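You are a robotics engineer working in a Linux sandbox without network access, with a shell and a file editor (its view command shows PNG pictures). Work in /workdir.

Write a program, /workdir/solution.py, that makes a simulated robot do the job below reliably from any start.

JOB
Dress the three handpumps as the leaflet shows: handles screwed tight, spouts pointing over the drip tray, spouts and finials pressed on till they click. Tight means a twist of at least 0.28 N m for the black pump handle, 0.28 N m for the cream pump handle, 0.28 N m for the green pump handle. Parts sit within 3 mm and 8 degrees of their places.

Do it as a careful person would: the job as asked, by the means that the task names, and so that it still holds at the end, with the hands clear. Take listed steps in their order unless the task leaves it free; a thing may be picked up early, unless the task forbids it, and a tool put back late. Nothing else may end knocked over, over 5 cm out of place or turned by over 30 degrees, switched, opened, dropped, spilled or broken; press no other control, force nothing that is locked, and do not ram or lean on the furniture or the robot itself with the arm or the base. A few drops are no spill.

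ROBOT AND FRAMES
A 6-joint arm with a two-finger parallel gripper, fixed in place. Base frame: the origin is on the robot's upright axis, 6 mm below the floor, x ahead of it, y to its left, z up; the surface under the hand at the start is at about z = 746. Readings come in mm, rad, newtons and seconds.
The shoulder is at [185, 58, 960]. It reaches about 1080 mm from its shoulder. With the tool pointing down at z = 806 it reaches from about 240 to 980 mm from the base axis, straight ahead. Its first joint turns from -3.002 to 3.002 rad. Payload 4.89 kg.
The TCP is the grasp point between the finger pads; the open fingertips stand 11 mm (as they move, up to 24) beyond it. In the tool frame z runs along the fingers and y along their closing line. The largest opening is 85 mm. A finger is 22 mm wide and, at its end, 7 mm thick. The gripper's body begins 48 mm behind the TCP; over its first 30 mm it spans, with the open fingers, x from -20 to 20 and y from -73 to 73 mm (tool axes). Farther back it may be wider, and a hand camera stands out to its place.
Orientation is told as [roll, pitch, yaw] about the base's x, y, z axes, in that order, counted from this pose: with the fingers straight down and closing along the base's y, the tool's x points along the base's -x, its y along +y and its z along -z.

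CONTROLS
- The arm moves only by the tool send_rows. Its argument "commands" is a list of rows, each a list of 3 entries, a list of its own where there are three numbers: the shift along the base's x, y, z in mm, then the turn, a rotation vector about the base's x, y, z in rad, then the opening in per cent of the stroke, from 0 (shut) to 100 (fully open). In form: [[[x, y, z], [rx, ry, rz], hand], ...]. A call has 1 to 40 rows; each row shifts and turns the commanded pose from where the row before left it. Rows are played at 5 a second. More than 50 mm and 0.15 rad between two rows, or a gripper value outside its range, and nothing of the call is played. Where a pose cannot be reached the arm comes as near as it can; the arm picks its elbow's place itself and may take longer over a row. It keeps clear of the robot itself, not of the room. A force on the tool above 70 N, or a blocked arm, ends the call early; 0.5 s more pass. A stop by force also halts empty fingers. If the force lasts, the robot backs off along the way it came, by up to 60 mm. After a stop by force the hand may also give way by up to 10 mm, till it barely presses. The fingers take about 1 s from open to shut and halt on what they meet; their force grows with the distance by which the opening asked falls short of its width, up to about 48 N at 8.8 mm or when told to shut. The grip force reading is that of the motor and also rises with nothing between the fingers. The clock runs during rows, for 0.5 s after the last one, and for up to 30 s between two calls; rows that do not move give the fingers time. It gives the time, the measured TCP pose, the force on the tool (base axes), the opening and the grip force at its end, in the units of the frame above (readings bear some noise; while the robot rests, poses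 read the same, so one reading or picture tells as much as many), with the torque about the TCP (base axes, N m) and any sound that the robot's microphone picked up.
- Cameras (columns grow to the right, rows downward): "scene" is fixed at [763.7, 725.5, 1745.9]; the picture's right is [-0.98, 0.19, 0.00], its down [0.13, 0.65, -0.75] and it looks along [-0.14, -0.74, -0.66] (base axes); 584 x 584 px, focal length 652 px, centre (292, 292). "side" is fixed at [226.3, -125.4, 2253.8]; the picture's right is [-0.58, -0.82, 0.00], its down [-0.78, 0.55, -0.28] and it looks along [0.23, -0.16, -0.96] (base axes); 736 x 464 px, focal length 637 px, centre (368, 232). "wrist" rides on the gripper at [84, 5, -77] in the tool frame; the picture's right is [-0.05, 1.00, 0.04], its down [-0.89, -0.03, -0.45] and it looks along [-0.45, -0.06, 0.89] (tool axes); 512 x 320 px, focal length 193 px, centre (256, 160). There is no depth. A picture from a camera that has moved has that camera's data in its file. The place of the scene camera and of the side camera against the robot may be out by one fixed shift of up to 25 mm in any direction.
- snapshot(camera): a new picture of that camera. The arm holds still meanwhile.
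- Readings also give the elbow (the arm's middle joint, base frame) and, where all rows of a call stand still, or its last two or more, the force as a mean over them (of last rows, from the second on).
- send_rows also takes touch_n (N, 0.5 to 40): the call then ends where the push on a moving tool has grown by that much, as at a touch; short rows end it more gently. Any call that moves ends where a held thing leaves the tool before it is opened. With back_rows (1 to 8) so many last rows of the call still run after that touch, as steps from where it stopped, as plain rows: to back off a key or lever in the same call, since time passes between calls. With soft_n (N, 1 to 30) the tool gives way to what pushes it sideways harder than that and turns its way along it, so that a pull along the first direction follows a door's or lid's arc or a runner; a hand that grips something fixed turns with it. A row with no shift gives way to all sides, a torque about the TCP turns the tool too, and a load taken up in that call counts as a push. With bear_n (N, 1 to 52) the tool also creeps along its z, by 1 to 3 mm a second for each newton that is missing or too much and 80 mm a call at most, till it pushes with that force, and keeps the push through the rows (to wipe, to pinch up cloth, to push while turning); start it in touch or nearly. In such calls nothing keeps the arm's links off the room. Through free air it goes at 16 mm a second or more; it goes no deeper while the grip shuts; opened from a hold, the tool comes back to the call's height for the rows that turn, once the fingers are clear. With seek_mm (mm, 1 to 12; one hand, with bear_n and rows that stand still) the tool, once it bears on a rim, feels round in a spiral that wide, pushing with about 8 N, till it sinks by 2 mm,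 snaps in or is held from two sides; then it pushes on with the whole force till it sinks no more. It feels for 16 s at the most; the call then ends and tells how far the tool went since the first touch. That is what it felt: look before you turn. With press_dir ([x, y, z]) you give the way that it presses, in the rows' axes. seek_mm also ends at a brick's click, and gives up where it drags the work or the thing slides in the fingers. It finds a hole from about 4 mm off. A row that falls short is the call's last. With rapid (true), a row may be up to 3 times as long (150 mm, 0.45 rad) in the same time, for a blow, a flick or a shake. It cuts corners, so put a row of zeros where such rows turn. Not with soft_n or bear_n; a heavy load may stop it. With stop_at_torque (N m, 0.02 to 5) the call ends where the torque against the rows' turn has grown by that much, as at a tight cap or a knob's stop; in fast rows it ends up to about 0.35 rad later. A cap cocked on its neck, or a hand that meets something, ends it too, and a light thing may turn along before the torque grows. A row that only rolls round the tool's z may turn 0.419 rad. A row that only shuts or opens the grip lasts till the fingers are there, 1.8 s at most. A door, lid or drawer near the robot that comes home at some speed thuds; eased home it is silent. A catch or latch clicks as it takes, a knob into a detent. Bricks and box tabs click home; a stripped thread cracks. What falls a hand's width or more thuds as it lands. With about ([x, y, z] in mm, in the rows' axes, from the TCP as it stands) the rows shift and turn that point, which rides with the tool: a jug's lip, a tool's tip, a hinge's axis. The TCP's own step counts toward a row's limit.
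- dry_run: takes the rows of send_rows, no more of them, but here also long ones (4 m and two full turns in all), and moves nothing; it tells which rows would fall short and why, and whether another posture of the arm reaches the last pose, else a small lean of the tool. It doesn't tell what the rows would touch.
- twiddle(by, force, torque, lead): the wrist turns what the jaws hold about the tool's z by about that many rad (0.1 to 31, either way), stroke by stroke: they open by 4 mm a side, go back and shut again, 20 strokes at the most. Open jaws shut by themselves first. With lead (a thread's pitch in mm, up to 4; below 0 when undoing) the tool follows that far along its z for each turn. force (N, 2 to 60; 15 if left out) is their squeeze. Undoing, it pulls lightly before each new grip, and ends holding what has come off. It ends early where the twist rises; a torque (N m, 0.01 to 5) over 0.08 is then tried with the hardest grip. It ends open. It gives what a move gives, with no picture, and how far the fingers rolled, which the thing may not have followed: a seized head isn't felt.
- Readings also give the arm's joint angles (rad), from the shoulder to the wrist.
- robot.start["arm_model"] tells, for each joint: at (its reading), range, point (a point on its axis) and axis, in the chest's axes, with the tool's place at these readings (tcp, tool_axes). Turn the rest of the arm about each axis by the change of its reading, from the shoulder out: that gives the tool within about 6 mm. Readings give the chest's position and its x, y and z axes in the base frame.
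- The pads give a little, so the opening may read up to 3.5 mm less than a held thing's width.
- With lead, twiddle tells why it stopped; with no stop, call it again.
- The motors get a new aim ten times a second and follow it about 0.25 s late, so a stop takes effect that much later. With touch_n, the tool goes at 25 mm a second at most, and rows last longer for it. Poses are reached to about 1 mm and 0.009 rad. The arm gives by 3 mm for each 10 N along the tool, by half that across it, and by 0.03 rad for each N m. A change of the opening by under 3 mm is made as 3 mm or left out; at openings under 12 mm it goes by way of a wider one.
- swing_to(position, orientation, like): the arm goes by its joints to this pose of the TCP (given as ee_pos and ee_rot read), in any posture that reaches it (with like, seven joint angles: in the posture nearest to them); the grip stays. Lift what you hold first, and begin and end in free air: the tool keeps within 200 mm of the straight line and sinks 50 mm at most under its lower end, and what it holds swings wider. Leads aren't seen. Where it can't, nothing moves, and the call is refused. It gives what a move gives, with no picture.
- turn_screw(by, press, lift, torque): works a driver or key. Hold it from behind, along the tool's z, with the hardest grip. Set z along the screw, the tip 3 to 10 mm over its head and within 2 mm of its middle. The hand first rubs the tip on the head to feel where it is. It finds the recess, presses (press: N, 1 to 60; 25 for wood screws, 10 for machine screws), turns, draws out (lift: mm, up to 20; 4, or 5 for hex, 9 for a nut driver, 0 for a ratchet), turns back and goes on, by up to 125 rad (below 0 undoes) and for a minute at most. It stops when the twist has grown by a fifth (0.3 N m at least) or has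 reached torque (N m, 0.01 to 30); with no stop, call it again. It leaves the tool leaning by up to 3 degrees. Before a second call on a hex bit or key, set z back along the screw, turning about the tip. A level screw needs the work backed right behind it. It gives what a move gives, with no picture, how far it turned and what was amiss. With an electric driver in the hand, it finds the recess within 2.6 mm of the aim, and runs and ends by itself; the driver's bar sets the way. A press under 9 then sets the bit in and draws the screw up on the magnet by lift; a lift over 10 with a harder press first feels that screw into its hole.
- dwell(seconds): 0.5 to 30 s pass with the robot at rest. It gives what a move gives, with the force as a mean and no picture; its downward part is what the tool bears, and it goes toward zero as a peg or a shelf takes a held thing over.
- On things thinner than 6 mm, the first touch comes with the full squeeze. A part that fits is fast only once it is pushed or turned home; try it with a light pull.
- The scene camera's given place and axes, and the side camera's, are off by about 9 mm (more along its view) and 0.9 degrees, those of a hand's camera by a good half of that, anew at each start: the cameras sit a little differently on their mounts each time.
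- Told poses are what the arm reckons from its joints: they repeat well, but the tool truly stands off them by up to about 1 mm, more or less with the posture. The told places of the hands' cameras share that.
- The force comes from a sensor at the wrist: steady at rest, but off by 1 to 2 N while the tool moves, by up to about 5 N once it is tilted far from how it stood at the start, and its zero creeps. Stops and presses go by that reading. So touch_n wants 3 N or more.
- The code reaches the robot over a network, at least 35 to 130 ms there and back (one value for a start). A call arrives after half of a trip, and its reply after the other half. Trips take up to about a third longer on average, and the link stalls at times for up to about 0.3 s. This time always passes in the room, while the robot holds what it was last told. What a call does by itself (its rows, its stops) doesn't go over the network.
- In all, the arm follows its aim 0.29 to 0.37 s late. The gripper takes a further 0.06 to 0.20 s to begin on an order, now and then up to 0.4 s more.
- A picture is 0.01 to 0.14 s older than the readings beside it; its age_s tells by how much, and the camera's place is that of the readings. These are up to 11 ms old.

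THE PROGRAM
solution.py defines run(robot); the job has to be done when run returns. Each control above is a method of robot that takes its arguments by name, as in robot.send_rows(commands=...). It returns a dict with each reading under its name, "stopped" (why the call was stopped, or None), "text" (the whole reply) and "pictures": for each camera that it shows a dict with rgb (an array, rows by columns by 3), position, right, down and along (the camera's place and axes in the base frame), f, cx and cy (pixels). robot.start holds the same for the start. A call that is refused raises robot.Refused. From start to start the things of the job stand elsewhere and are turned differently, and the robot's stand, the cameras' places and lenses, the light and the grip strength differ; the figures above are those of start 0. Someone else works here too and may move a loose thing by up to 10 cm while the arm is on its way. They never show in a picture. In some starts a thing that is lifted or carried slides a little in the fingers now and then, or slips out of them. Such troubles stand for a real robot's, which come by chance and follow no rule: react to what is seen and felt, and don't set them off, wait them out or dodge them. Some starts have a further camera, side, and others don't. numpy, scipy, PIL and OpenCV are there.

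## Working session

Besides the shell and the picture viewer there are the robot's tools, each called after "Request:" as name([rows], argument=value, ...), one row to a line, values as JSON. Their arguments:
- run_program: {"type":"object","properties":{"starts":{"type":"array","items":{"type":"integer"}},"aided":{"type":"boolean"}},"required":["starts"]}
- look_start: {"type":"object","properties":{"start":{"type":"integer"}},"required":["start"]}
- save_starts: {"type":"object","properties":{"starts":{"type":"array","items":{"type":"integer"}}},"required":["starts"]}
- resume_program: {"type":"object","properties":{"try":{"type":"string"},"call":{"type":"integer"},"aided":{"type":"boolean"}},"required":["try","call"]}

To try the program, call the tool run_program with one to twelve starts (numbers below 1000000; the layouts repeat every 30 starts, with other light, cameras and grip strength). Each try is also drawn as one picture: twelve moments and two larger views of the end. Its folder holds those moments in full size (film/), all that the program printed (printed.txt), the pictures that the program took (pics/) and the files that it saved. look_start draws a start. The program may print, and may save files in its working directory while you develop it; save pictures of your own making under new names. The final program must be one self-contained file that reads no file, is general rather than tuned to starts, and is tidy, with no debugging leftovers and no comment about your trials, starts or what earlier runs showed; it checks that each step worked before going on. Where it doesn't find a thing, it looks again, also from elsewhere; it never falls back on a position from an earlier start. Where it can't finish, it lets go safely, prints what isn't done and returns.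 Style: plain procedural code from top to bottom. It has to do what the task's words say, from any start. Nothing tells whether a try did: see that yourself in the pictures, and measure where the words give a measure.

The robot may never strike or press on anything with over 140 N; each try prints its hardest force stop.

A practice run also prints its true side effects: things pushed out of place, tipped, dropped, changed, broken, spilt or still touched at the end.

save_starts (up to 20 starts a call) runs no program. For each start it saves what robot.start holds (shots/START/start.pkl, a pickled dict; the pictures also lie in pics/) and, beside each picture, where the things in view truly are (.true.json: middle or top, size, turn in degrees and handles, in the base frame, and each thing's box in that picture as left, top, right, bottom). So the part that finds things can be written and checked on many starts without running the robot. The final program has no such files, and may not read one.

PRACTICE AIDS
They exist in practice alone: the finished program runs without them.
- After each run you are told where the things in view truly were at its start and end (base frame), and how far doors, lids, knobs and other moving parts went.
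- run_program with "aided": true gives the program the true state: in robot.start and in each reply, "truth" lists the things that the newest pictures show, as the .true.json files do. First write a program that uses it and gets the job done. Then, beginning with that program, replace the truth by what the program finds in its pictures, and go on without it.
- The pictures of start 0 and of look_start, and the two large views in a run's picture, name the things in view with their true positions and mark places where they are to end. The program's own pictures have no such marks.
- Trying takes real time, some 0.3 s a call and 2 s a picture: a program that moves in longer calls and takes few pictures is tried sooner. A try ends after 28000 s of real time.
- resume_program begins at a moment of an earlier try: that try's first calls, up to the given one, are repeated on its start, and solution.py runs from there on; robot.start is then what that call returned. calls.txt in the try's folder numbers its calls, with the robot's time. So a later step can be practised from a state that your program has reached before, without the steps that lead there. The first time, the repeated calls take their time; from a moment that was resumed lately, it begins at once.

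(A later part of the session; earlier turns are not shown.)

```bash
cd /workdir && cat src/c_find.py src/d_arm.py
```

```text
# ---------------------------------------------------------------- finding things

CELL = 3.0


def first(entry):
    return entry[0]


def make_chart(views, low, high):
    """A grid over a part of the table, on which the pictures are laid at one height after another."""
    return dict(views=views, low=np.array(low, float), shape=tuple(((np.array(high) - low) / CELL).astype(int)), layers={}, images={})


def laid_flat(chart, view, image, height):
    back = inverse(camera(view))
    lens = np.array([[view["f"], 0, view["centre"][0]], [0, view["f"], view["centre"][1]], [0, 0, 1]])
    warp = lens @ np.c_[back[:3, :2] * CELL, carry(back, [*chart["low"], height])]
    return cv2.warpPerspective(image, warp, chart["shape"], flags=cv2.INTER_LINEAR | cv2.WARP_INVERSE_MAP)


def layer(chart, height, paint):
    """What the pictures agree on at a height: a paint's likeness or, with no paint, the edges' doubled direction."""
    if (height, paint) not in chart["layers"]:
        total, weights = 0, np.float32(0.1)
        for k, view in enumerate(chart["views"]):
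            eye = camera(view)
            if (k, paint) not in chart["images"]:
                image = likeness(view["rgb"], paint) if paint else view["rgb"]
                chart["images"][k, paint] = cv2.GaussianBlur(image, (0, 0), 0.3 * CELL * view["f"] / (eye[2, 3] - WORLD["table"]))
            if k not in chart["images"]:
                rays = np.dstack([(np.indices(view["free"].shape)[::-1].transpose(1, 2, 0) - view["centre"]) / view["f"], 1 + 0 * view["free"]])
                chart["images"][k] = view["free"] * np.maximum(-unit(rays) @ eye[2, :3], 0).astype(np.float32) ** 4
            flat, weight = (laid_flat(chart, view, chart["images"][key], height) for key in ((k, paint), k))
            if not paint:
                gx, gy = gradients(flat)
                flat = np.stack([gx * gx - gy * gy, 2 * gx * gy]) @ np.ones(3, np.float32)
                flat /= np.hypot(*flat) + 0.06 ** 2
            total, weights = total + flat * weight, weights + weight
        chart["layers"][height, paint] = total / weights
    return chart["layers"][height, paint]


def resting(thing, tilt, lift=0):
    """The thing's pose when it rests with this tilt (a rotation vector in degrees), with its middle over the origin."""
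    rot = turn(np.array(tilt) * DEG)
    centre, low = rot @ thing["shape"]["middle"], (thing["shape"]["corners"] @ rot[2]).min()
    return pose(Z * (WORLD["table"] + lift) - np.r_[centre[:2], low] * size(thing), rot)


def candidates(chart, thing, rest, spins, count):
    """The places and turns at which a resting thing suits the chart best, as (merit, pose)."""
    model, shape, above = dict(thing, pose=rest), thing["shape"], np.array([20, 10, 9000])
    edges, low = shape["edges"][contour(model, above)], skin(model)[:, 2].min()
    edges = edges[~hidden_by(model, above, spot(model, edges[:, :3])) & (np.abs(unit(edges[:, 3:6]) @ rest[2, :3]) < 0.4)]
    edges = thinned(edges[spot(model, edges[:, :3])[:, 2] < low + 90], 70)
    index = thinned(np.flatnonzero((skin(model)[:, 2] < low + 60) & ~hidden_by(model, above, skin(model))), 40)
    points = spot(model, np.vstack([edges[:, :3], shape["inner"][index]]))
    heights = 6 * np.round(points[:, 2] / 6)
    layers = [layer(chart, h, paint) for h, paint in zip(heights, [None] * len(edges) + list(shape["paint"][index]))]
    columns, rows = chart["shape"]
    best, best_spin = np.zeros((2, rows, columns), np.float32)
    for spin in spins:
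        steps = np.round(points @ turn(Z * spin).T / CELL).astype(int)
        doubled = 2 * (heading(rest[:3, :3] @ edges[:, 3:6].T) + spin)
        sums = np.zeros((2, rows * columns), np.float32)
        for k, shift in enumerate(np.clip(steps[:, 1] * columns + steps[:, 0], 1 - rows * columns, rows * columns - 1)):
            target, source = (slice(max(s, 0), rows * columns + min(s, 0)) for s in (-shift, shift))
            if k < len(edges):
                sums[0, target] -= np.float32([np.cos(doubled[k]), np.sin(doubled[k])]) @ layers[k].reshape(2, -1)[:, source]
            else:
                sums[1, target] += layers[k].ravel()[source]
        merit = (sums[0] * sums[1] / max(len(edges) * len(index), 1)).reshape(rows, columns)
        best_spin[merit > best] = spin
        best = np.maximum(best, merit)
    found = []
    for _ in range(count):
        row, column = np.unravel_index(best.argmax(), best.shape)
        found.append((best[row, column], pose([*(chart["low"] + CELL * np.array([column, row])), 0], turn(Z * best_spin[row, column])) @ rest))
        cv2.circle(best, (int(column), int(row)), 5, 0, -1)
    return found


def best_views(views, at, count):
    """The pictures that show a place most closely."""
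    around = at + np.array(list(itertools.product((-20, 0, 20), repeat=3)))
    worth = [len(in_sight(view, around, [])) / np.linalg.norm(camera(view)[:3, 3] - at) ** 2 for view in views]
    return [views[k] for k in np.argsort(worth)[::-1][:count] if worth[k] > 0]


def chart_round(views, at, reach):
    return make_chart(views, at[:2] - reach, at[:2] + reach)


def whole_chart(views):
    eyes = np.array([camera(view)[:2, 3] for view in views])
    return make_chart(views, eyes.min(0) - 420, eyes.max(0) + 420)


def find_plinth(plinth, out, back):
    """Find the plinth, the table's height and the common size in two rows of pictures taken with the hand facing opposite ways."""
    rest, views = resting(plinth, (0, 0, 0)), out + back
    rough = candidates(whole_chart(out), plinth, rest, np.arange(0, 360, 3) * DEG, 1)[0][1]
    at, spins = rough[:3, 3], heading(rough[:3, 0]) + np.arange(-5, 6) * DEG
    chart, tried = chart_round(out, at, 270), []
    for table, scale in itertools.product(WORLD["table"] + np.arange(-24, 25, 6), np.arange(0.88, 1.13, 0.02)):
        WORLD.update(table=table, size=scale)
        tried.append((*candidates(chart, plinth, resting(plinth, (0, 0, 0)), spins, 1)[0], table, scale))
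    _, going, WORLD["table"], WORLD["size"] = max(tried, key=first)
    coming = candidates(chart_round(back, at, 270), plinth, resting(plinth, (0, 0, 0)), spins, 1)[0][1]
    error = np.clip((coming - going)[:3, 3] / 2, -15, 15)
    WORLD["mount"] = pose(error @ camera(best_views(out, at, 1)[0])[:3, :3])
    plinth["pose"] = shifted(going, error)
    calibrate([plinth], views, (6, 5, 5, 4, 4, 3, 3, 5, 4, 3, 2, 2, 1.5))


def take_best(thing, guesses, views):
    thing.update(max(guesses, key=lambda guess: edge_match(guess, views)))


def find_leaflet(leaflet, plinth, views):
    """The leaflet stands behind the plinth: find its foot, then one side, then the other."""
    chart, spins = chart_round(views, spot(plinth, (0, 380, 0)), 400), heading(plinth["pose"][:3, 0]) + np.arange(-25, 26) * DEG
    leaflet["size"] = 0.9
    foot = candidates(chart, leaflet, resting(leaflet, (0, 0, 0)), spins, 1)[0][1]
    guess = dict(leaflet, pose=foot)
    views = [view for view in views if len(outline(guess, view, [])) > 10]
    fit(guess, views, (0, 5, 0, 0, 0, 2), frame=foot)
    take_best(guess, [dict(guess, pose=guess["pose"] @ pose(X * d)) for d in range(-150, 151, 3)], views)
    settle(guess, views)
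    half = leaflet["shape"]["corners"][:, 0].max()
    take_best(leaflet, [dict(guess, size=0.9 + d, pose=guess["pose"] @ pose(X * side * half * d))
                        for side in (-1, 1) for d in np.arange(-0.15, 0.15, 0.005)], views)


def standing_spout(spout, foot, views):
    """How a spout is turned that stands in a hole at this place, as (merit, pose)."""
    near = best_views(views, foot + Z * 80, 5)
    guesses = [dict(spout, pose=pose(foot, turn(Z * spin))) for spin in np.arange(0, 360, 6) * DEG]
    guesses = sorted(guesses, key=lambda guess: -edge_match(guess, near, 4))[:6]
    for guess in guesses:
        fit(guess, near, (1, 1, 1, 3, 3, 6), frame=pose(foot + Z * 9))
    return max(((edge_match(guess, near), guess["pose"]) for guess in guesses), key=first)


def cups(rack):
    return spot(rack, [(x, 0, 14) for x in PUMPS])


def find_spouts(spouts, rack, views):
    """The spouts stand in the rack's cups: see which way round the rack stands, and how each spout is turned."""
    options = []
    for at in (rack["pose"], turned(rack["pose"], Z * np.pi, middle(rack))):
        rack["pose"] = at
        settle(rack, best_views(views, middle(rack), 5))
        found = [standing_spout(spouts[0], foot, views) for foot in cups(rack)]
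        options.append((sum(map(first, found)), rack["pose"], found))
    _, rack["pose"], found = max(options, key=first)
    for spout, (merit, at) in zip(spouts, found):
        spout.update(pose=at if merit > 0.35 else None, score=merit)


def overlaps(thing):
    """Whether the thing would lie inside another one."""
    points = spot(thing, thinned(thing["shape"]["inner"], 150))
    near = [t for t in neighbours(thing) if np.linalg.norm(middle(t) - middle(thing)) < t["shape"]["radius"] + thing["shape"]["radius"]]
    return any((depth_in(t, points) > 0).mean() > 0.12 for t in near)


def upright(thing):
    return thing["pose"][2, 2] > 0.97


def settle(thing, views, reaches=(4, 3, 2, 2, 1.5)):
    """Fit a thing at rest: one that stands on the table can only slide and turn."""
    spin = 0 if thing["kind"] in ROUND else 5
    standing = abs(thing["pose"][2, 2]) > 0.9999 and abs(spot(thing, thing["shape"]["corners"])[:, 2].min() - WORLD["table"]) < 0.5
    fit(thing, views, (5, 5, 0, 0, 0, spin) if standing else (5, 5, 5, 4, 4, spin), reaches, pose(middle(thing), thing["pose"][:3, :3]))
    sunk = WORLD["table"] - 1.5 - spot(thing, thing["shape"]["corners"])[:, 2].min()
    thing.update(pose=shifted(thing["pose"], Z * max(sunk, 0)), views=views)


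# The tilts in which things can rest; the first one is the usual one.
TILTS = dict(handle=[(87, 0, 0), (0, 0, 0)], ferrule=[(0, 0, 0), (90, 0, 0)], finial=[(0, 0, 0), (93, 0, 0)],
             collar=[(0, 0, 0), (90, 0, 0), (180, 0, 0)], clip=[(0, 0, 0), (90, 0, 0), (-129, 0, 0)], spout=[(0, 90, 0), (0, -90, 0)])
ROUND = ("collar", "ferrule", "finial", "handle")


def rests_of(thing, disorder):
    """How a thing may rest, on the table or on other things: as usual (0), also on other faces (1), or aslant (2)."""
    tilts = TILTS.get(thing["kind"], [(0, 0, 0)])
    if disorder == 0:
        return [resting(thing, tilts[0], lift) for lift in ((0, 12) if thing["kind"] == "handle" else (0,))]
    if disorder == 2:
        counts = {a: 1 if thing["kind"] in ROUND else round(14 * np.sin(a * DEG)) for a in range(20, 170 if thing["kind"] in TILTS else 30, 20)}
        tilts = [a * turn(Z * 2 * np.pi * k / count) @ X for a, count in counts.items() for k in range(count)]
    rests = [resting(thing, tilt, lift) for tilt in tilts for lift in ((0, 12, 26) if disorder == 1 else (2, 18))]
    return [rest for rest in rests if middle(dict(thing, pose=rest))[2] < WORLD["table"] + 90]


def exposure(thing):
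    """The share of a thing that no other thing hides from above."""
    points = thinned(skin(thing), 100)
    return 1 - np.any([hidden_by(other, points[0] + 9000 * Z, points) for other in neighbours(thing)], axis=0).mean()


def search(things, chart, least, disorder=0, hints=()):
    """Give each of these things the best free place, among those that the chart offers and the hinted ones."""
    things = [thing for thing in things if thing["pose"] is None]
    guesses = [dict(hint, prior=1.25) for hint in hints if any(hint["shape"] is thing["shape"] for thing in things)]
    for thing in {id(t["shape"]): t for t in things}.values():
        for k, rest in enumerate(rests_of(thing, disorder)):
            step = 7 if thing["kind"] in ROUND and abs(rest[2, 2]) > 0.99 else min(6 / thing["shape"]["radius"], 0.3)
            places = candidates(chart, thing, rest, np.arange(0, 2 * np.pi, step), 60)
            free = (guess for guess in (dict(thing, pose=at) for merit, at in places if merit > 0.02) if not overlaps(guess))
            for guess in itertools.islice(free, len(things) + (4, 4, 1)[disorder]):
                guesses.append(dict(guess, prior=min(0.3 + exposure(guess), 0.85 if k or disorder == 2 else 1)))
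    for guess in guesses:
        views = best_views(chart["views"], middle(guess), 5)
        settle(guess, views, (8, 7, 6, 5) * (disorder == 2) + (4, 3, 2, 2, 1.5))
        guess["score"] = match(guess, views) * guess["prior"]
    for guess in sorted(guesses, key=lambda guess: -guess["score"]):
        wanting = [t for t in things if t["pose"] is None and t["shape"] is guess["shape"]]
        if wanting and guess["score"] > least and not overlaps(guess):
            wanting[0].update(pose=guess["pose"], views=guess["views"], score=guess["score"])
    return guesses


# ---------------------------------------------------------------- the arm and the hand

ARM = dict(robot=None, tool=None, aim=None, width=85.0, opening=85.0, force=None, clicked=False, held=None, grip=None)


def require(condition, trouble):
    if not condition:
        raise RuntimeError(trouble)


def learn_arm(robot):
    model, chest = robot.start["arm_model"], np.array(robot.start["chest position"])
    p, side = np.array(model["point"]), np.array(model["axis"][1])
    flat = p - np.outer(p @ side, side)
    ARM.update(robot=robot, base=chest + p[0], side=(p[5] - p[0]) @ side, limits=np.delete(model["range"], 2, 0),
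               upper=np.linalg.norm(flat[3] - flat[1]), fore=np.linalg.norm(flat[4] - flat[3]),
               crank=abs((p[6] - p[5]) @ model["axis"][5]), hand=(model["tcp"] - p[5]) @ model["axis"][6])
    note(robot.start)
    ARM["camera"] = inverse(ARM["tool"]) @ make_view(robot.start["pictures"]["wrist"])["told"]


def radius_of(points):
    return np.linalg.norm(points[..., :2] - ARM["base"][:2], axis=-1)


def posture(tool):
    """The joint angles for a pose, how much more the arm could stretch, and points from the wrist to the elbow."""
    z = tool[:3, 2]
    wrist = tool[:3, 3] - ARM["hand"] * z - ARM["base"]
    pan = heading(wrist) - np.arcsin(min(ARM["side"] / np.hypot(wrist[0], wrist[1]), 1))
    out, side = np.array([np.cos(pan), np.sin(pan), 0]), np.array([-np.sin(pan), np.cos(pan), 0])
    crank = unit(Z * (z @ out) - out * z[2])
    end = wrist - ARM["crank"] * crank
    a, b, span = ARM["upper"], ARM["fore"], np.hypot(end @ out, end[2])
    bend = np.arccos(np.clip((span ** 2 - a ** 2 - b ** 2) / (2 * a * b), -1, 1))
    lift = np.arctan2(end @ out, end[2]) - np.arctan2(b * np.sin(bend), a + b * np.cos(bend))
    angles = np.array([pan, lift, bend, lift + bend + np.arctan2(crank[2], crank @ out), np.arccos(np.clip(z @ side, -1, 1)),
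                       np.arctan2(crank @ tool[:3, 1], -crank @ tool[:3, 0])])
    elbow = a * (np.sin(lift) * out + np.cos(lift) * Z)
    return angles, a + b - span, ARM["base"] + np.array([wrist, end - 20 * crank, end - (ARM["side"] + 10) * side, elbow, elbow + 140 * side])


def reachable(tool, spare=1.0):
    """Whether the arm gets to a pose, with this share of the usual margins to its limits and to its own body."""
    angles, stretch, links = posture(tool)
    margins = np.r_[angles - ARM["limits"][:, 0], ARM["limits"][:, 1] - angles, 1.97 - abs(angles[0]), angles[3] - 0.4,
                    1.32 - abs(angles[4] - np.pi / 2), stretch / 100, (radius_of(links[0]) - 220) / 200]
    return margins.min() > 0.02 + 0.08 * spare


def fingertip(width):
    """How far the fingertips stand beyond the TCP."""
    return 24 - 13.2 * (max(width - 8, 0) / 77) ** 2.4


def hand_boxes(width):
    """The half of the hand at y > 0: rows of middle, half sizes and turn about x, in the tool frame."""
    h, tip = width / 2, fingertip(width)
    rows = [(0, h + 3.5, tip - 19, 11, 3.5, 19, 0), (0, h + 10, tip - 22, 7.5, 3, 16, 0)]
    joints = np.array([(13, -77), (h + 6.5, tip - 44), (h + 25, tip - 46), (min(55 + h / 3, 62), -62 - 0.56 * h)])
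    for a, b, half in zip(joints, joints[1:], (19.5, 14, 14)):
        rows.append((0, *(a + b) / 2, half, np.linalg.norm(b - a) / 2 + 5, 6.5, heading(b - a)))
    return np.array(rows + [(0, 0, -75, 16, 19, 26.5, 0), (0, 0, -85, 22, 50, 16, 0), (-42, 0, -103, 12, 20, 19, 0),
                            (83, 0, -96, 18, 16, 20, 0), (52, 0, -115, 16, 7, 12, 0)])


def hand_corners(width):
    rows = hand_boxes(width)
    signs = np.array(list(itertools.product((-1, 1), repeat=3)))
    half = np.array([r[:3] + (signs * r[3:6]) @ turn(X * r[6]).T for r in rows])
    return np.stack([half, half * [1, -1, 1]], 1)


def hand_gaps(tool, width, cloud):
    """The gap between each box of the hand and the points; the last entry is that of the wrist and the forearm."""
    local = (cloud - tool[:3, 3]) @ tool[:3, :3]
    arm = np.hypot(np.maximum(np.hypot(local[:, 0], local[:, 1]) - 39, 0), np.maximum(np.abs(local[:, 2] + 200) - 102, 0)).min(initial=99)
    links = posture(tool)[2]
    high = cloud[cloud[:, 2] > links[:, 2].min() - 100]
    for a, b, thick in zip(links, links[1:], (52, 52, 45, 65)):
        t = np.clip((high - a) @ (b - a) / ((b - a) @ (b - a)), 0, 1)
        arm = min(arm, np.linalg.norm(high - a - np.outer(t, b - a), axis=1).min(initial=999) - thick)
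    arm = min(arm, links[:, 2].min() - WORLD["table"] - 60)
    x, y, z = local[(np.abs(local - [22, 0, -50]) < [115, 110, 115]).all(1)].astype(np.float32).T
    cx, cy, cz, hx, hy, hz, a = hand_boxes(width).astype(np.float32).T[..., None]
    y, z = np.abs(y) - cy, z - cz
    dx, dy, dz = np.abs(x - cx) - hx, np.abs(y * np.cos(a) + z * np.sin(a)) - hy, np.abs(z * np.cos(a) - y * np.sin(a)) - hz
    gaps = (np.sqrt(np.maximum(dx, 0) ** 2 + np.maximum(dy, 0) ** 2 + np.maximum(dz, 0) ** 2)
            + np.minimum(np.maximum(np.maximum(dx, dy), dz), 0))
    return np.append(gaps.min(1, initial=35), arm)


def hand_pose(at, facing, lean=0.0):
    """The tool pointing down, its camera looking toward a heading, and the fingers leaning that way."""
    return pose(at, turn(Z * facing) @ turn(-Y * lean) @ np.diag([-1.0, 1.0, -1.0]))


def note(reply):
    """Take in the readings of a reply."""
    tool = pose(reply["ee_pos"], Rotation.from_euler("xyz", reply["ee_rot"]).as_matrix() @ np.diag([-1.0, 1.0, -1.0]))
    ARM.update(tool=tool, aim=tool, width=reply["grip_width"], force=np.array(reply["ft_force"]))
    ARM["clicked"] |= any(sound in str(reply.get("heard")) for sound in ("snap", "click"))
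    if ARM["held"] is not None:
        ARM["held"]["pose"] = tool @ ARM["grip"]
        if "left the tool" in str(reply["stopped"]) or ARM["width"] < ARM["held"]["gripped"] - 12:
            thing, ARM["held"] = ARM["held"], None
            raise RuntimeError(f"the {name(thing)} slipped out of the fingers")
    return reply


def route(a, b, step=45):
    """Poses from a to b, one for each row, that go round the robot and keep the last joint within its range."""
    roll_a, roll_b = posture(a)[0][5], posture(b)[0][5]
    count = int(distance(a, b) / step) + 1
    while True:
        poses = [a]
        for t in np.arange(1, count + 1) / count:
            blend = a + t * (b - a)
            z = unit(blend[:3, 2])
            x = unit(np.cross(poses[-1][:3, 1], z))
            p = at_radius(pose(blend[:3, 3], np.stack([x, np.cross(z, x), z], 1)), radius_of(a[:3, 3]) * (1 - t) + radius_of(b[:3, 3]) * t)
            poses.append(rolled(p, roll_a + t * (roll_b - roll_a) - posture(p)[0][5]))
        excess = max(max(distance(p, q) / step, np.linalg.norm(turn_between(p, q)) / 0.145) for p, q in zip(poses, poses[1:]))
        if excess <= 1 or count > 200:
            return poses[1:]
        count = int(count * excess) + 1


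def at_radius(p, radius):
    return shifted(p, (p[:3, 3] - ARM["base"]) * [1, 1, 0] * (radius / radius_of(p[:3, 3]) - 1))


def play(poses, **options):
    """Send the tool through the poses. Gives the reason if it was stopped."""
    for k in range(0, len(poses), 40):
        chain = [ARM["aim"]] + poses[k:k + 40]
        rows = [[(q[:3, 3] - p[:3, 3]).round(3).tolist(), turn_between(p, q).round(5).tolist(), float(min(ARM["opening"] / 0.85, 100))]
                for p, q in zip(chain, chain[1:])]
        stopped = note(ARM["robot"].send_rows(commands=rows, **options))["stopped"]
        if stopped or "bear_n" in options:
            return stopped
        if distance(ARM["tool"], chain[-1]) > 6 + 0.6 * np.linalg.norm(ARM["force"]):
            return "fell short"
        ARM["aim"] = chain[-1]
    return None


def move(target, step, **options):
    return play(route(ARM["aim"], target, step) + [target] * (1 if step < 20 else 4), **options)


def trim(target):
    """In free air, take out what is left between the measured pose and the target."""
    for _ in range(2):
        ARM["aim"] = ARM["tool"]
        if np.hypot(*(ARM["tool"] - target)[:2, 3]) > 0.6 or distance(ARM["tool"], target) > 1:
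            move(target, 5, touch_n=6)


def jaws(opening):
    ARM["opening"] = opening
    play([ARM["aim"]] * 2)


def snap():
    """A picture from the hand's camera, with the fingers masked."""
    view = make_view(ARM["robot"].snapshot(camera="wrist")["pictures"]["wrist"])
    mask = np.zeros(view["free"].shape, np.uint8)
    for corners in hand_corners(ARM["width"])[:5].reshape(-1, 8, 3):
        pixels = project(view, carry(ARM["tool"], corners))[0]
        cv2.fillConvexPoly(mask, cv2.convexHull(pixels.round().astype(np.int32)), 1)
    view["free"][cv2.dilate(mask, np.ones((7, 7))) > 0] = 0
    return view
```

```bash
cd /workdir && cat src/e_travel.py src/f_survey.py src/g_plan.py
```

```text
# ---------------------------------------------------------------- travelling over the table

def cells(points):
    return tuple(np.clip(points[:, :2] / 5 + 260, 0, 519).astype(int).T)


def scenery(things):
    """The things' surface points, and a map of the heights at which they are safely passed over."""
    cloud = np.vstack([np.zeros((0, 3))] + [skin(thing) for thing in things])
    relief = np.full((520, 520), WORLD["table"] + 65)
    np.maximum.at(relief, cells(cloud), cloud[:, 2])
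    return dict(cloud=cloud, relief=25 + cv2.dilate(relief, cv2.getStructuringElement(cv2.MORPH_ELLIPSE, (13, 13))))


def hand_points(width):
    """Points on the hand and the wrist, in the tool frame."""
    corners = hand_corners(width).reshape(-1, 8, 3)
    wrist = lathe(None, [(39, z) for z in (-98, -140, -180, -220)])[1][::3]
    return np.vstack([*corners, *(corners[:, [0, 1, 4, 5]] + corners[:, [2, 3, 6, 7]]) / 2, wrist])


def overhead(tool, points, scene):
    """The pose raised till the arm, and these points that ride with the tool, clear everything below them."""
    for _ in range(2):
        links = posture(tool)[2]
        spine = np.vstack([np.linspace(a, b, n) for a, b, n in zip(links, links[1:], (3, 4, 9, 4))])
        body = np.vstack([carry(tool, points)] + [spine + 25 * side - 40 * Z for side in (X, -X, Y, -Y)])
        tool = shifted(tool, Z * max((scene["relief"][cells(body)] - body[:, 2]).max(), 0))
    return tool


def flight(start, target, points, scene):
    """A way over everything to above the target, by a detour if need be; None if it is out of reach."""
    if not reachable(overhead(target, points, scene), 0):
        return None
    a, b = (at_height(p, min(start[2, 3], target[2, 3])) for p in (start, target))
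    outs, ins = ([[]] + [[at_radius(turned(p, Z * swing, ARM["base"]), radius)] for swing in (0, 0.25, -0.25, 0.5, -0.5)
                         for radius in (640, 480, 800)] for p in (a, b))
    for i, k in sorted(itertools.product(range(len(outs)), repeat=2), key=lambda pair: sum(pair) + 2 * min(pair)):
        stops = [a, *outs[i], *ins[k], b]
        poses = [a] + [p for leg in zip(stops, stops[1:]) for p in route(*leg, 32)]
        needs = np.array([start[2, 3]] + [overhead(p, points, scene)[2, 3] for p in poses[1:-1] + [target]])
        ridge = np.minimum(np.maximum.accumulate(needs), np.maximum.accumulate(needs[::-1])[::-1])
        apart = np.abs(np.subtract.outer(np.arange(len(poses)), np.arange(len(poses))))
        poses = [at_height(p, h) for p, h in zip(poses, (ridge - 34 * np.maximum(apart - 1, 0)).max(1))]
        if all(reachable(p, 0) for p in poses):
            return route(start, poses[0], 30) + poses + route(poses[-1], at_height(target, needs[-1]), 30)
    return None


def travel(target, opening):
    """Bring the hand and its load above the target; the fingers go to this opening on the way. Tells whether there is a way."""
    points = [hand_points(ARM["width"]), hand_points(opening)]
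    if ARM["held"] is not None:
        points.append(carry(inverse(ARM["tool"]), thinned(skin(ARM["held"]), 300)))
    points, scene = np.vstack(points), scenery(neighbours(ARM["held"]))
    start = overhead(ARM["aim"], points, scene)
    while not reachable(start, 0) and start[2, 3] > ARM["aim"][2, 3]:
        start = shifted(start, -5 * Z)
    stopped = start[2, 3] > ARM["aim"][2, 3] + 5 and play(route(ARM["aim"], start, 25))
    poses = None if stopped else flight(ARM["aim"], target, points, scene)
    if poses:
        ARM["opening"] = opening
        stopped = play(poses + poses[-1:] * 4)
    require(not stopped, f"the arm did not get through ({stopped})")
    return poses is not None


def picture_of(at, facing, lean, span):
    """Look at a place from this side, lean and distance. Gives a list of one picture, or of none if that is out of reach."""
    tool = hand_pose((0, 0, 0), facing, lean * DEG)
    tool = shifted(tool, at - carry(tool @ ARM["camera"], span * unit(Z - 0.15 * Y)))
    return [snap()] if travel(at_radius(tool, np.clip(radius_of(tool[:3, 3]), 380, 760)), 85) else []


# ---------------------------------------------------------------- surveying the table

CLIPS = ("red", "blue", "yellow")
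HANDLES = ("black", "cream", "green")
SEARCH_ORDER = (["spout rack"], ["spout"], ["grid"], ["tray"], ["handle"], ["peg board"], ["clip"], ["collar"], ["ferrule", "finial"])


def sweep():
    """Two rows of pictures from high above the table, taken with the hand facing opposite ways."""
    scene = ARM["robot"].start["pictures"]["scene"]
    eye, along = np.array(scene["position"]), np.array(scene["along"])
    bearing, height = heading(eye + along * (WORLD["table"] - eye[2]) / along[2] - ARM["base"]), WORLD["table"] + 365
    rows = [], []
    for views, radius, way, count in zip(rows, (720, 500), (1, -1), (7, 5)):
        limits = np.arcsin(ARM["side"] / radius) + [-1.78, 1.78]
        for b in np.linspace(*np.clip(bearing + way * np.array([-50, 50]) * DEG, *limits), count):
            at = [*(ARM["base"][:2] + radius * np.array([np.cos(b), np.sin(b)])), height]
            if travel(hand_pose(at, b + way * 90 * DEG, -15 * DEG), 85):
                views.append(snap())
    return rows


def balance_white(views):
    """The fingers are a neutral grey, so they give the camera's colour cast."""
    masked = np.array([view["rgb"][views[0]["free"] == 0] for view in views])
    brightest = masked.sum(2).max(0)
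    grey = masked[:, brightest < np.median(brightest)].mean((0, 1))
    WORLD["grey"] = grey / grey.mean()


def things_of(*kinds):
    return [thing for thing in WORLD["things"] if thing["kind"] in kinds]


def find_everything(out, back):
    kinds = ["plinth", "leaflet", "spout rack", "peg board", "tray", "grid"] + ["spout", "collar", "ferrule", "finial"] * 3
    WORLD["things"] = ([make_thing(kind) for kind in kinds] + [make_thing("clip", colour) for colour in CLIPS]
                       + [make_thing("handle", colour) for colour in HANDLES])
    plinth, leaflet, rack = WORLD["things"][:3]
    balance_white(out + back)
    find_plinth(plinth, out, back)
    find_leaflet(leaflet, plinth, out + back)
    chart = whole_chart(out + back)
    search([rack], chart, 0.25)
    if rack["pose"] is not None:
        find_spouts(things_of("spout"), rack, out + back)
    for group in SEARCH_ORDER[2:]:
        search(things_of(*group), chart, 0.3)


def measure_closely(plinth, views):
    """Close, slanted pictures of the plinth tell exactly how the camera sits and how high the table is."""
    at, back, close = spot(plinth, (0, 50, 50)), heading(plinth["pose"][:3, 1]), []
    for side, lean, span in ((-90, -25, 260), (-70, 30, 300), (0, 35, 270), (70, 30, 300), (90, -25, 260)):
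        close += picture_of(at, back + side * DEG, lean, span)
    table = WORLD["table"]
    calibrate([plinth], views + close, (6, 5, 4, 4, 3, 3, 2, 2, 1.5, 1.5))
    for thing in neighbours(plinth):
        thing["pose"] = shifted(thing["pose"], Z * (WORLD["table"] - table))
        settle(thing, best_views(views + close, middle(thing), 6))
    feet = np.vstack([skin(thing)[:, :2] for thing in neighbours(None) if thing["kind"] != "handle"])
    WORLD["border"] = feet[ConvexHull(feet).vertices]


def review(views, chart, seats):
    """Check the loose things against fresh pictures, and search for those that are no longer where they were."""
    hints = []
    for thing in neighbours(None):
        inside = (middle(thing)[:2] - chart["low"]) / CELL
        if thing["kind"] not in ("plinth", "leaflet") and not thing.get("mounted") and (inside > 15).all() and (inside < np.array(chart["shape"]) - 15).all():
            near = best_views(views, middle(thing), 5)
            if thing.get("doubted") or support(thing, near) < 0.4:
                hints.append(dict(thing))
                thing.update(pose=None, doubted=False)
    empty = [seat for seat in seats if "part" not in seat][:1]
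    missing = [thing for thing in WORLD["things"] if thing["pose"] is None]
    for group in SEARCH_ORDER:
        things = [thing for thing in missing if thing["kind"] in group]
        rack = things_of("spout rack")[0]
        if things and "spout" in group and rack["pose"] is not None:
            feet = [*cups(rack)] + [seat["pose"][:3, 3] for seat in empty if seat["kind"] == "spout"]
            hints += [dict(things[0], pose=standing_spout(things[0], foot, views)[1]) for foot in feet]
        search(things, chart, 0.35, True, [dict(hint, prior=1.25) for hint in hints + empty if any(hint["shape"] is thing["shape"] for thing in things)])


def look_again(thing, seats):
    """Look for a thing from several sides where it was last known, and if need be all over the table."""
    if thing["pose"] is not None:
        at = np.r_[middle(thing)[:2], (middle(thing)[2] + WORLD["table"]) / 2]
        views = []
        for side, lean in ((-90, -10), (0, 0), (90, -10)):
            views += picture_of(at, heading(at - ARM["base"]) + side * DEG, lean, 340)
        if views:
            review(views, chart_round(views, at, 240), seats)
    if any(other["pose"] is None for other in WORLD["things"]):
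        views = sum(sweep(), [])
        review(views, whole_chart(views), seats)
    thing["doubted"] = False


def list_seats(plinth, clips, handles):
    """The parts as they are to sit on the plinth, in the leaflet's order."""
    places = [("tray", None, (0, 120.8, 4)), ("grid", None, (0, 120.8, 6))]
    plain = (None,) * 3
    for kind, colours, y, z in (("spout", plain, 55, 30.5), ("collar", plain, 0, 28), ("clip", clips, 0, 73),
                                ("ferrule", plain, 0, 89.5), ("handle", handles, 0, 118.5), ("finial", plain, 0, 273.4)):
        places += [(kind, colour, (x, y, z)) for colour, x in zip(colours, PUMPS)]
    return [dict(make_thing(kind, colour, pose(spot(plinth, at), plinth["pose"][:3, :3])), place=at) for kind, colour, at in places]


# ---------------------------------------------------------------- choosing grips and moves

# Where a part can be held: the point between the pads, the closing line (None: any line across the part's axis),
# the width there, how far the fingertips pass the point, and a cost.
HOLDS = dict(
    tray=[((x, y, 14), Y, 2, 5, abs(x) / 10) for x in (0, -40, 40, -80, 80) for y in (-28, 28)],
    grid=[((x, 0, 23), X, 12, 5, 0) for x in (-55, 55)] + [((x, 0, 8), Y, 48, 4, 3 + abs(x) / 10) for x in (0, -90, 90)],
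    spout=[((0, 0, 38), None, 10, 0, 0), ((0, 0, 90), None, 10, 14, 10), ((0, 0, 135), X, 10, 16, 10)],
    collar=[((0, 0, 5), None, 54, 2.5, 0)],
    clip=[((x, -35.5, 52), Y, 3.6, 10, abs(x) / 8) for x in (0, -16, 16)] + [((0, 0, 9), X, 25.4, 5, 6), ((0, -35.5, 50), X, 66, 12, 8)],
    ferrule=[((0, 0, 14), None, 25.6, 6, 0), ((0, 0, 21), None, 25.6, 4, 4)],
    finial=[((0, 0, 8), None, 24.6, 4.5, 0)],
    handle=[((0, 0, z), None, width, 10, cost)
            for z, width, cost in ((110, 37, 0), (90, 34, 2), (126, 38, 2), (65, 29, 5), (35, 25, 10), (11, 25.6, 20), (168, 8.6, 25))])
LEDGES = dict(tray=2, grid=15, spout=36)
LEANS = (0, 12, -12, 24, -24, 33, -33, 39, -39, 45, -45, 51, -51, 58, -58, 70, -70)
SPINS = np.arange(24) * np.pi / 12
NO_PLAN = dict(cost=np.inf)


def loose_parts():
    return [thing for thing in things_of(*HOLDS) if thing["pose"] is not None and not thing.get("mounted")]


def lowest(tool, width):
    return carry(tool, hand_corners(width))[..., 2].min()


def lean_cost(tool):
    return 2 * (np.arccos(min(-tool[2, 2], 1)) / (30 * DEG)) ** 2


def grips(thing, holds):
    """All ways to take a part as it lies, the best ones first."""
    rot, found = thing["pose"][:3, :3], []
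    level = rot[:, 0] if abs(rot[2, 2]) > 0.9 else unit(np.cross(Z, rot[:, 2]))
    for hold in holds:
        point, line, width, depth, cost = hold
        at, width, ledge = spot(thing, point), width * size(thing), LEDGES.get(thing["kind"], 0)
        floor = spot(thing, Z * ledge * (point[2] > ledge))[2] if upright(thing) else WORLD["table"]
        lines = [turn(rot[:, 2] * spin) @ level for spin in SPINS] if line is None else [rot @ line, -rot @ line]
        for y, lean in itertools.product([y for y in lines if abs(y[2]) < 0.55], LEANS):
            z = turn(y * lean * DEG) @ unit(y * y[2] - Z)
            x = np.cross(y, z)
            short = max(floor + 2 + 11 * abs(x[2]) + (width / 2 + 7) * abs(y[2]) - at[2] - depth * z[2], 0)
            aside = np.sign(x[2]) * min(short / (abs(x[2]) + 1e-6), 8) * (abs(x[2]) > 0.1)
            lift = short - aside * x[2]
            tool = pose(at + z * (depth - fingertip(width)) + x * aside + Z * lift, np.stack([x, y, z], 1))
            grip = inverse(tool) @ thing["pose"]
            if lift < 6 and z[2] < -0.3:
                total = cost + lift / 2 + lean_cost(tool) + 10 * abs(y[2]) + 8 * (grip[0, 3] < -45)
                found.append(dict(thing=thing, hold=hold, tool=tool, grip=grip, width=width, cost=total))
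    return sorted(found, key=lambda plan: plan["cost"])


def squeeze(tool, opening, grip, thing, scene):
    """The cost of lowering the open hand straight down round a part: the tighter the more; infinite if it cannot be done."""
    if tool[2, 2] > -0.3 or not reachable(tool) or lowest(tool, opening) < WORLD["table"] + 1.5:
        return np.inf
    own, cloud = carry(tool @ grip, thing["shape"]["skin"] * size(thing)), scene["cloud"]
    near = (np.abs(cloud - carry(tool, -90 * Z))[:, :2].max(1) < 150) | (cloud[:, 2] > carry(tool, -150 * Z)[2] - 40)
    cloud, gaps = np.vstack([own, cloud[near]]), np.inf
    for rise in (2, 14, 30, 50, 75, 105, 140, 180, 225):
        gaps = np.minimum(gaps, hand_gaps(shifted(tool, Z * rise), opening, cloud[cloud[:, 2] > tool[2, 3] + rise - 90]))
        if gaps[:2].min() < 1.5 or gaps[2:].min() < 2.5:
            return np.inf
    top = overhead(tool, np.vstack([hand_points(opening), carry(inverse(tool), thinned(own, 300))]), scene)
    if not reachable(top, 0.5):
        return np.inf
    failures = sum(distance(tool, other) < 12 and np.linalg.norm(turn_between(tool, other)) < 10 * DEG for other in WORLD["failed"])
    return 12 * (np.maximum(1 - gaps / 8, 0) ** 2).sum() + max(40 - posture(top)[1], 0) / 10 + 3 * failures ** 2


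def best_opening(tool, plan, plays, scene):
    """The cost of the tool's pose and the opening that goes with it; less play between the pads and the part costs more."""
    best = (np.inf, 85)
    for play in plays:
        opening = min(plan["width"] + 2 * play, 85)
        best = min(best, (squeeze(tool, opening, plan["grip"], plan["thing"], scene), opening))
        if best[0] < 3:
            break
    return best


def best_goal(plan, goals, scene, known):
    """The plan completed by the best of the goal poses. Known holds the tool poses that were judged before."""
    best = dict(plan, cost=np.inf)
    for goal in goals:
        tool = goal @ inverse(plan["grip"])
        key = (round(plan["width"]), *np.round(tool[:3] * [30, 30, 30, 0.7]).ravel())
        if key not in known:
            known[key] = best_opening(tool, plan, (8, 4), scene)
        cost = plan["cost"] + known[key][0] + lean_cost(tool)
        if cost < best["cost"]:
            best = dict(plan, goal=goal, release=known[key][1], cost=cost)
    return best


def best_plan(thing, goals, others, holds=None):
    """The cheapest way to take a part from among the others and, if goals are given, to bring it to one of them."""
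    best, scene, known = NO_PLAN, scenery(others), {}
    for plan in grips(thing, holds or HOLDS[thing["kind"]]):
        if plan["cost"] >= best["cost"] - 0.5:
            break
        cost, plan["opening"] = best_opening(plan["tool"], plan, (9, 4.5), scene)
        plan["cost"] += cost
        if goals and plan["cost"] < best["cost"]:
            plan = best_goal(plan, goals, scene, known)
        if plan["cost"] < best["cost"]:
            best = plan
    return best


def covered(thing):
    """Whether another loose part lies on this one."""
    lifted = np.vstack([thinned(skin(thing), 400) + Z * rise for rise in (10, 25)])
    return any(depth_in(other, lifted).max() > 3 for other in loose_parts()
               if other is not thing and np.linalg.norm(middle(other) - middle(thing)) < 250)


def seat_poses(seat):
    """The poses that come to the same thing at a seat."""
    spins = SPINS if seat["kind"] in ROUND else (0, np.pi) if seat["kind"] in ("tray", "grid") else (0,)
    return [rolled(seat["pose"], spin) for spin in spins]


def free_places(thing, others):
    """Lists of poses at which a part could rest on the table, well clear of the others; the best place first."""
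    room = np.zeros((520, 520), np.uint8)
    cv2.fillConvexPoly(room, np.int32(cells(WORLD["border"]))[::-1].T.copy(), 1)
    room = cv2.dilate(room, np.ones((7, 7)))
    room[cells(np.vstack([skin(other) for other in others]))] = 0
    room = 5 * cv2.distanceTransform(room, cv2.DIST_L2, 5)
    grid = np.mgrid[-300:1000:15, -1000:1000:15, 0:1].reshape(3, -1).T
    grid = grid[(np.abs(radius_of(grid) - 620) < 230) & (room[cells(grid)] > 30)]
    rests = [pose(rot=turn(Z * spin)) @ rest for rest in set_down_rests(thing) for spin in SPINS]
    rims = [thinned(skin(dict(thing, pose=rest)), 100) for rest in rests]
    clear = np.array([np.min([room[cells(grid + point)] for point in rim], axis=0) for rim in rims]).clip(0, 55)
    merit = clear.max(0) - 0.02 * np.linalg.norm((grid - middle(thing))[:, :2], axis=1) - 0.05 * np.abs(radius_of(grid) - 620)
    for _ in range(8):
        k = merit.argmax()
        merit[np.linalg.norm(grid - grid[k], axis=1) < 70] = -999
        yield [shifted(rest, grid[k]) for rest, gap in zip(rests, clear[:, k]) if gap > max(20, 0.6 * clear[:, k].max())]


def set_down_rests(thing):
    """How a part may be put on the table: handles and spouts lie, all else stands."""
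    if thing["kind"] == "handle":
        return [rolled(resting(thing, (87, 0, 0)), np.pi / 2 - heading(thing["pose"][2, :2]))]
    return [resting(thing, tilt) for tilt in ([(0, 90, 0), (0, -90, 0), (-55, 0, 0)] if thing["kind"] == "spout" else [(0, 0, 0)])]


def fixtures():
    return [thing for thing in neighbours(None) if thing["kind"] not in HOLDS or thing.get("mounted")]


def last_seat(thing, seats):
    return max(k for k, seat in enumerate(seats) if seat["shape"] is thing["shape"])


def seats_before(thing, seats):
    """The seats that are still empty, but will be filled when the last part like this one is fetched."""
    return [seat for seat in seats[:last_seat(thing, seats)] if "part" not in seat]


def plan_aside(thing, seats):
    """A plan that puts a part on a free place, from which it can well be brought to its seat."""
    options = []
    if not covered(thing) and best_plan(thing, None, neighbours(thing))["cost"] < np.inf:
        for goals in filter(None, free_places(thing, neighbours(None) + seats)):
            if thing["kind"] == "handle":
                goals = sorted(goals, key=lambda goal: goal[:3, 2] @ (goal[:3, 3] - ARM["base"]))[:len(goals) // 4 + 1]
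            plan = best_plan(thing, goals, neighbours(thing))
            if plan["cost"] < np.inf:
                ends = seat_poses(seats[last_seat(thing, seats)])
                options.append((best_plan(dict(thing, pose=plan["goal"]), ends, fixtures() + seats_before(thing, seats))["cost"], plan))
                if options[-1][0] < 12 + 3 * len(options):
                    break
    return min(options, key=first)[1] if options else NO_PLAN


def gap_between(a, b):
    return cKDTree(skin(a)[:, :2]).query(thinned(skin(b), 500)[:, :2])[0].min()


def with_room(thing, goals, plan, seats, depth):
    """The plan for a part or, where that saves enough, a plan that first sets aside a loose part that hems it in."""
    free = best_plan(thing, goals, fixtures()) if depth and plan["cost"] > 14 else plan
    for other in sorted(loose_parts(), key=lambda other: gap_between(thing, other)) if free["cost"] + 12 < plan["cost"] else []:
        tight = squeeze(free["tool"], free["opening"], free["grip"], thing, scenery([other])) == np.inf
        if other is not thing and (tight or covered(thing) and gap_between(thing, other) < 3):
            clearing = with_room(other, None, plan_aside(other, seats), seats, depth - 1)
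            if clearing["cost"] + free["cost"] + 12 < plan["cost"]:
                return clearing
    return plan


def in_the_way(thing, seats):
    """Whether a part lies on the plinth, or could hardly be taken any more when its turn comes."""
    if thing["kind"] == "handle" and gap_between(things_of("plinth")[0], thing) < 3:
        return True
    if any(gap_between(seat, thing) < 3 for seat in seats_before(thing, seats) if seat["kind"] != thing["kind"]):
        return True
    later = best_plan(thing, None, fixtures() + seats_before(thing, seats))["cost"]
    return later > 12 and later > best_plan(thing, None, fixtures())["cost"] + 8


def next_move(seat, seats):
    """The next move toward filling a seat: the part to its seat, or some part out of the way."""
    for thing in loose_parts():
        if thing.get("approved") is not thing["pose"]:
            if in_the_way(thing, seats):
                plan = with_room(thing, None, plan_aside(thing, seats), seats, 2)
                if plan["cost"] < np.inf:
                    return plan
            thing["approved"] = thing["pose"]
    parts, goals = [thing for thing in loose_parts() if thing["shape"] is seat["shape"]], seat_poses(seat)
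    plans = [NO_PLAN] + [best_plan(thing, goals, neighbours(thing)) for thing in parts if not covered(thing)]
    best = dict(min(plans, key=lambda plan: plan["cost"]), seat=seat)
    if best["cost"] < np.inf:
        return with_room(best["thing"], goals, best, seats, 2)
    for thing in parts:
        plans.append(with_room(thing, None, plan_aside(thing, seats), seats, 2))
    return min(plans, key=lambda plan: plan["cost"])
```

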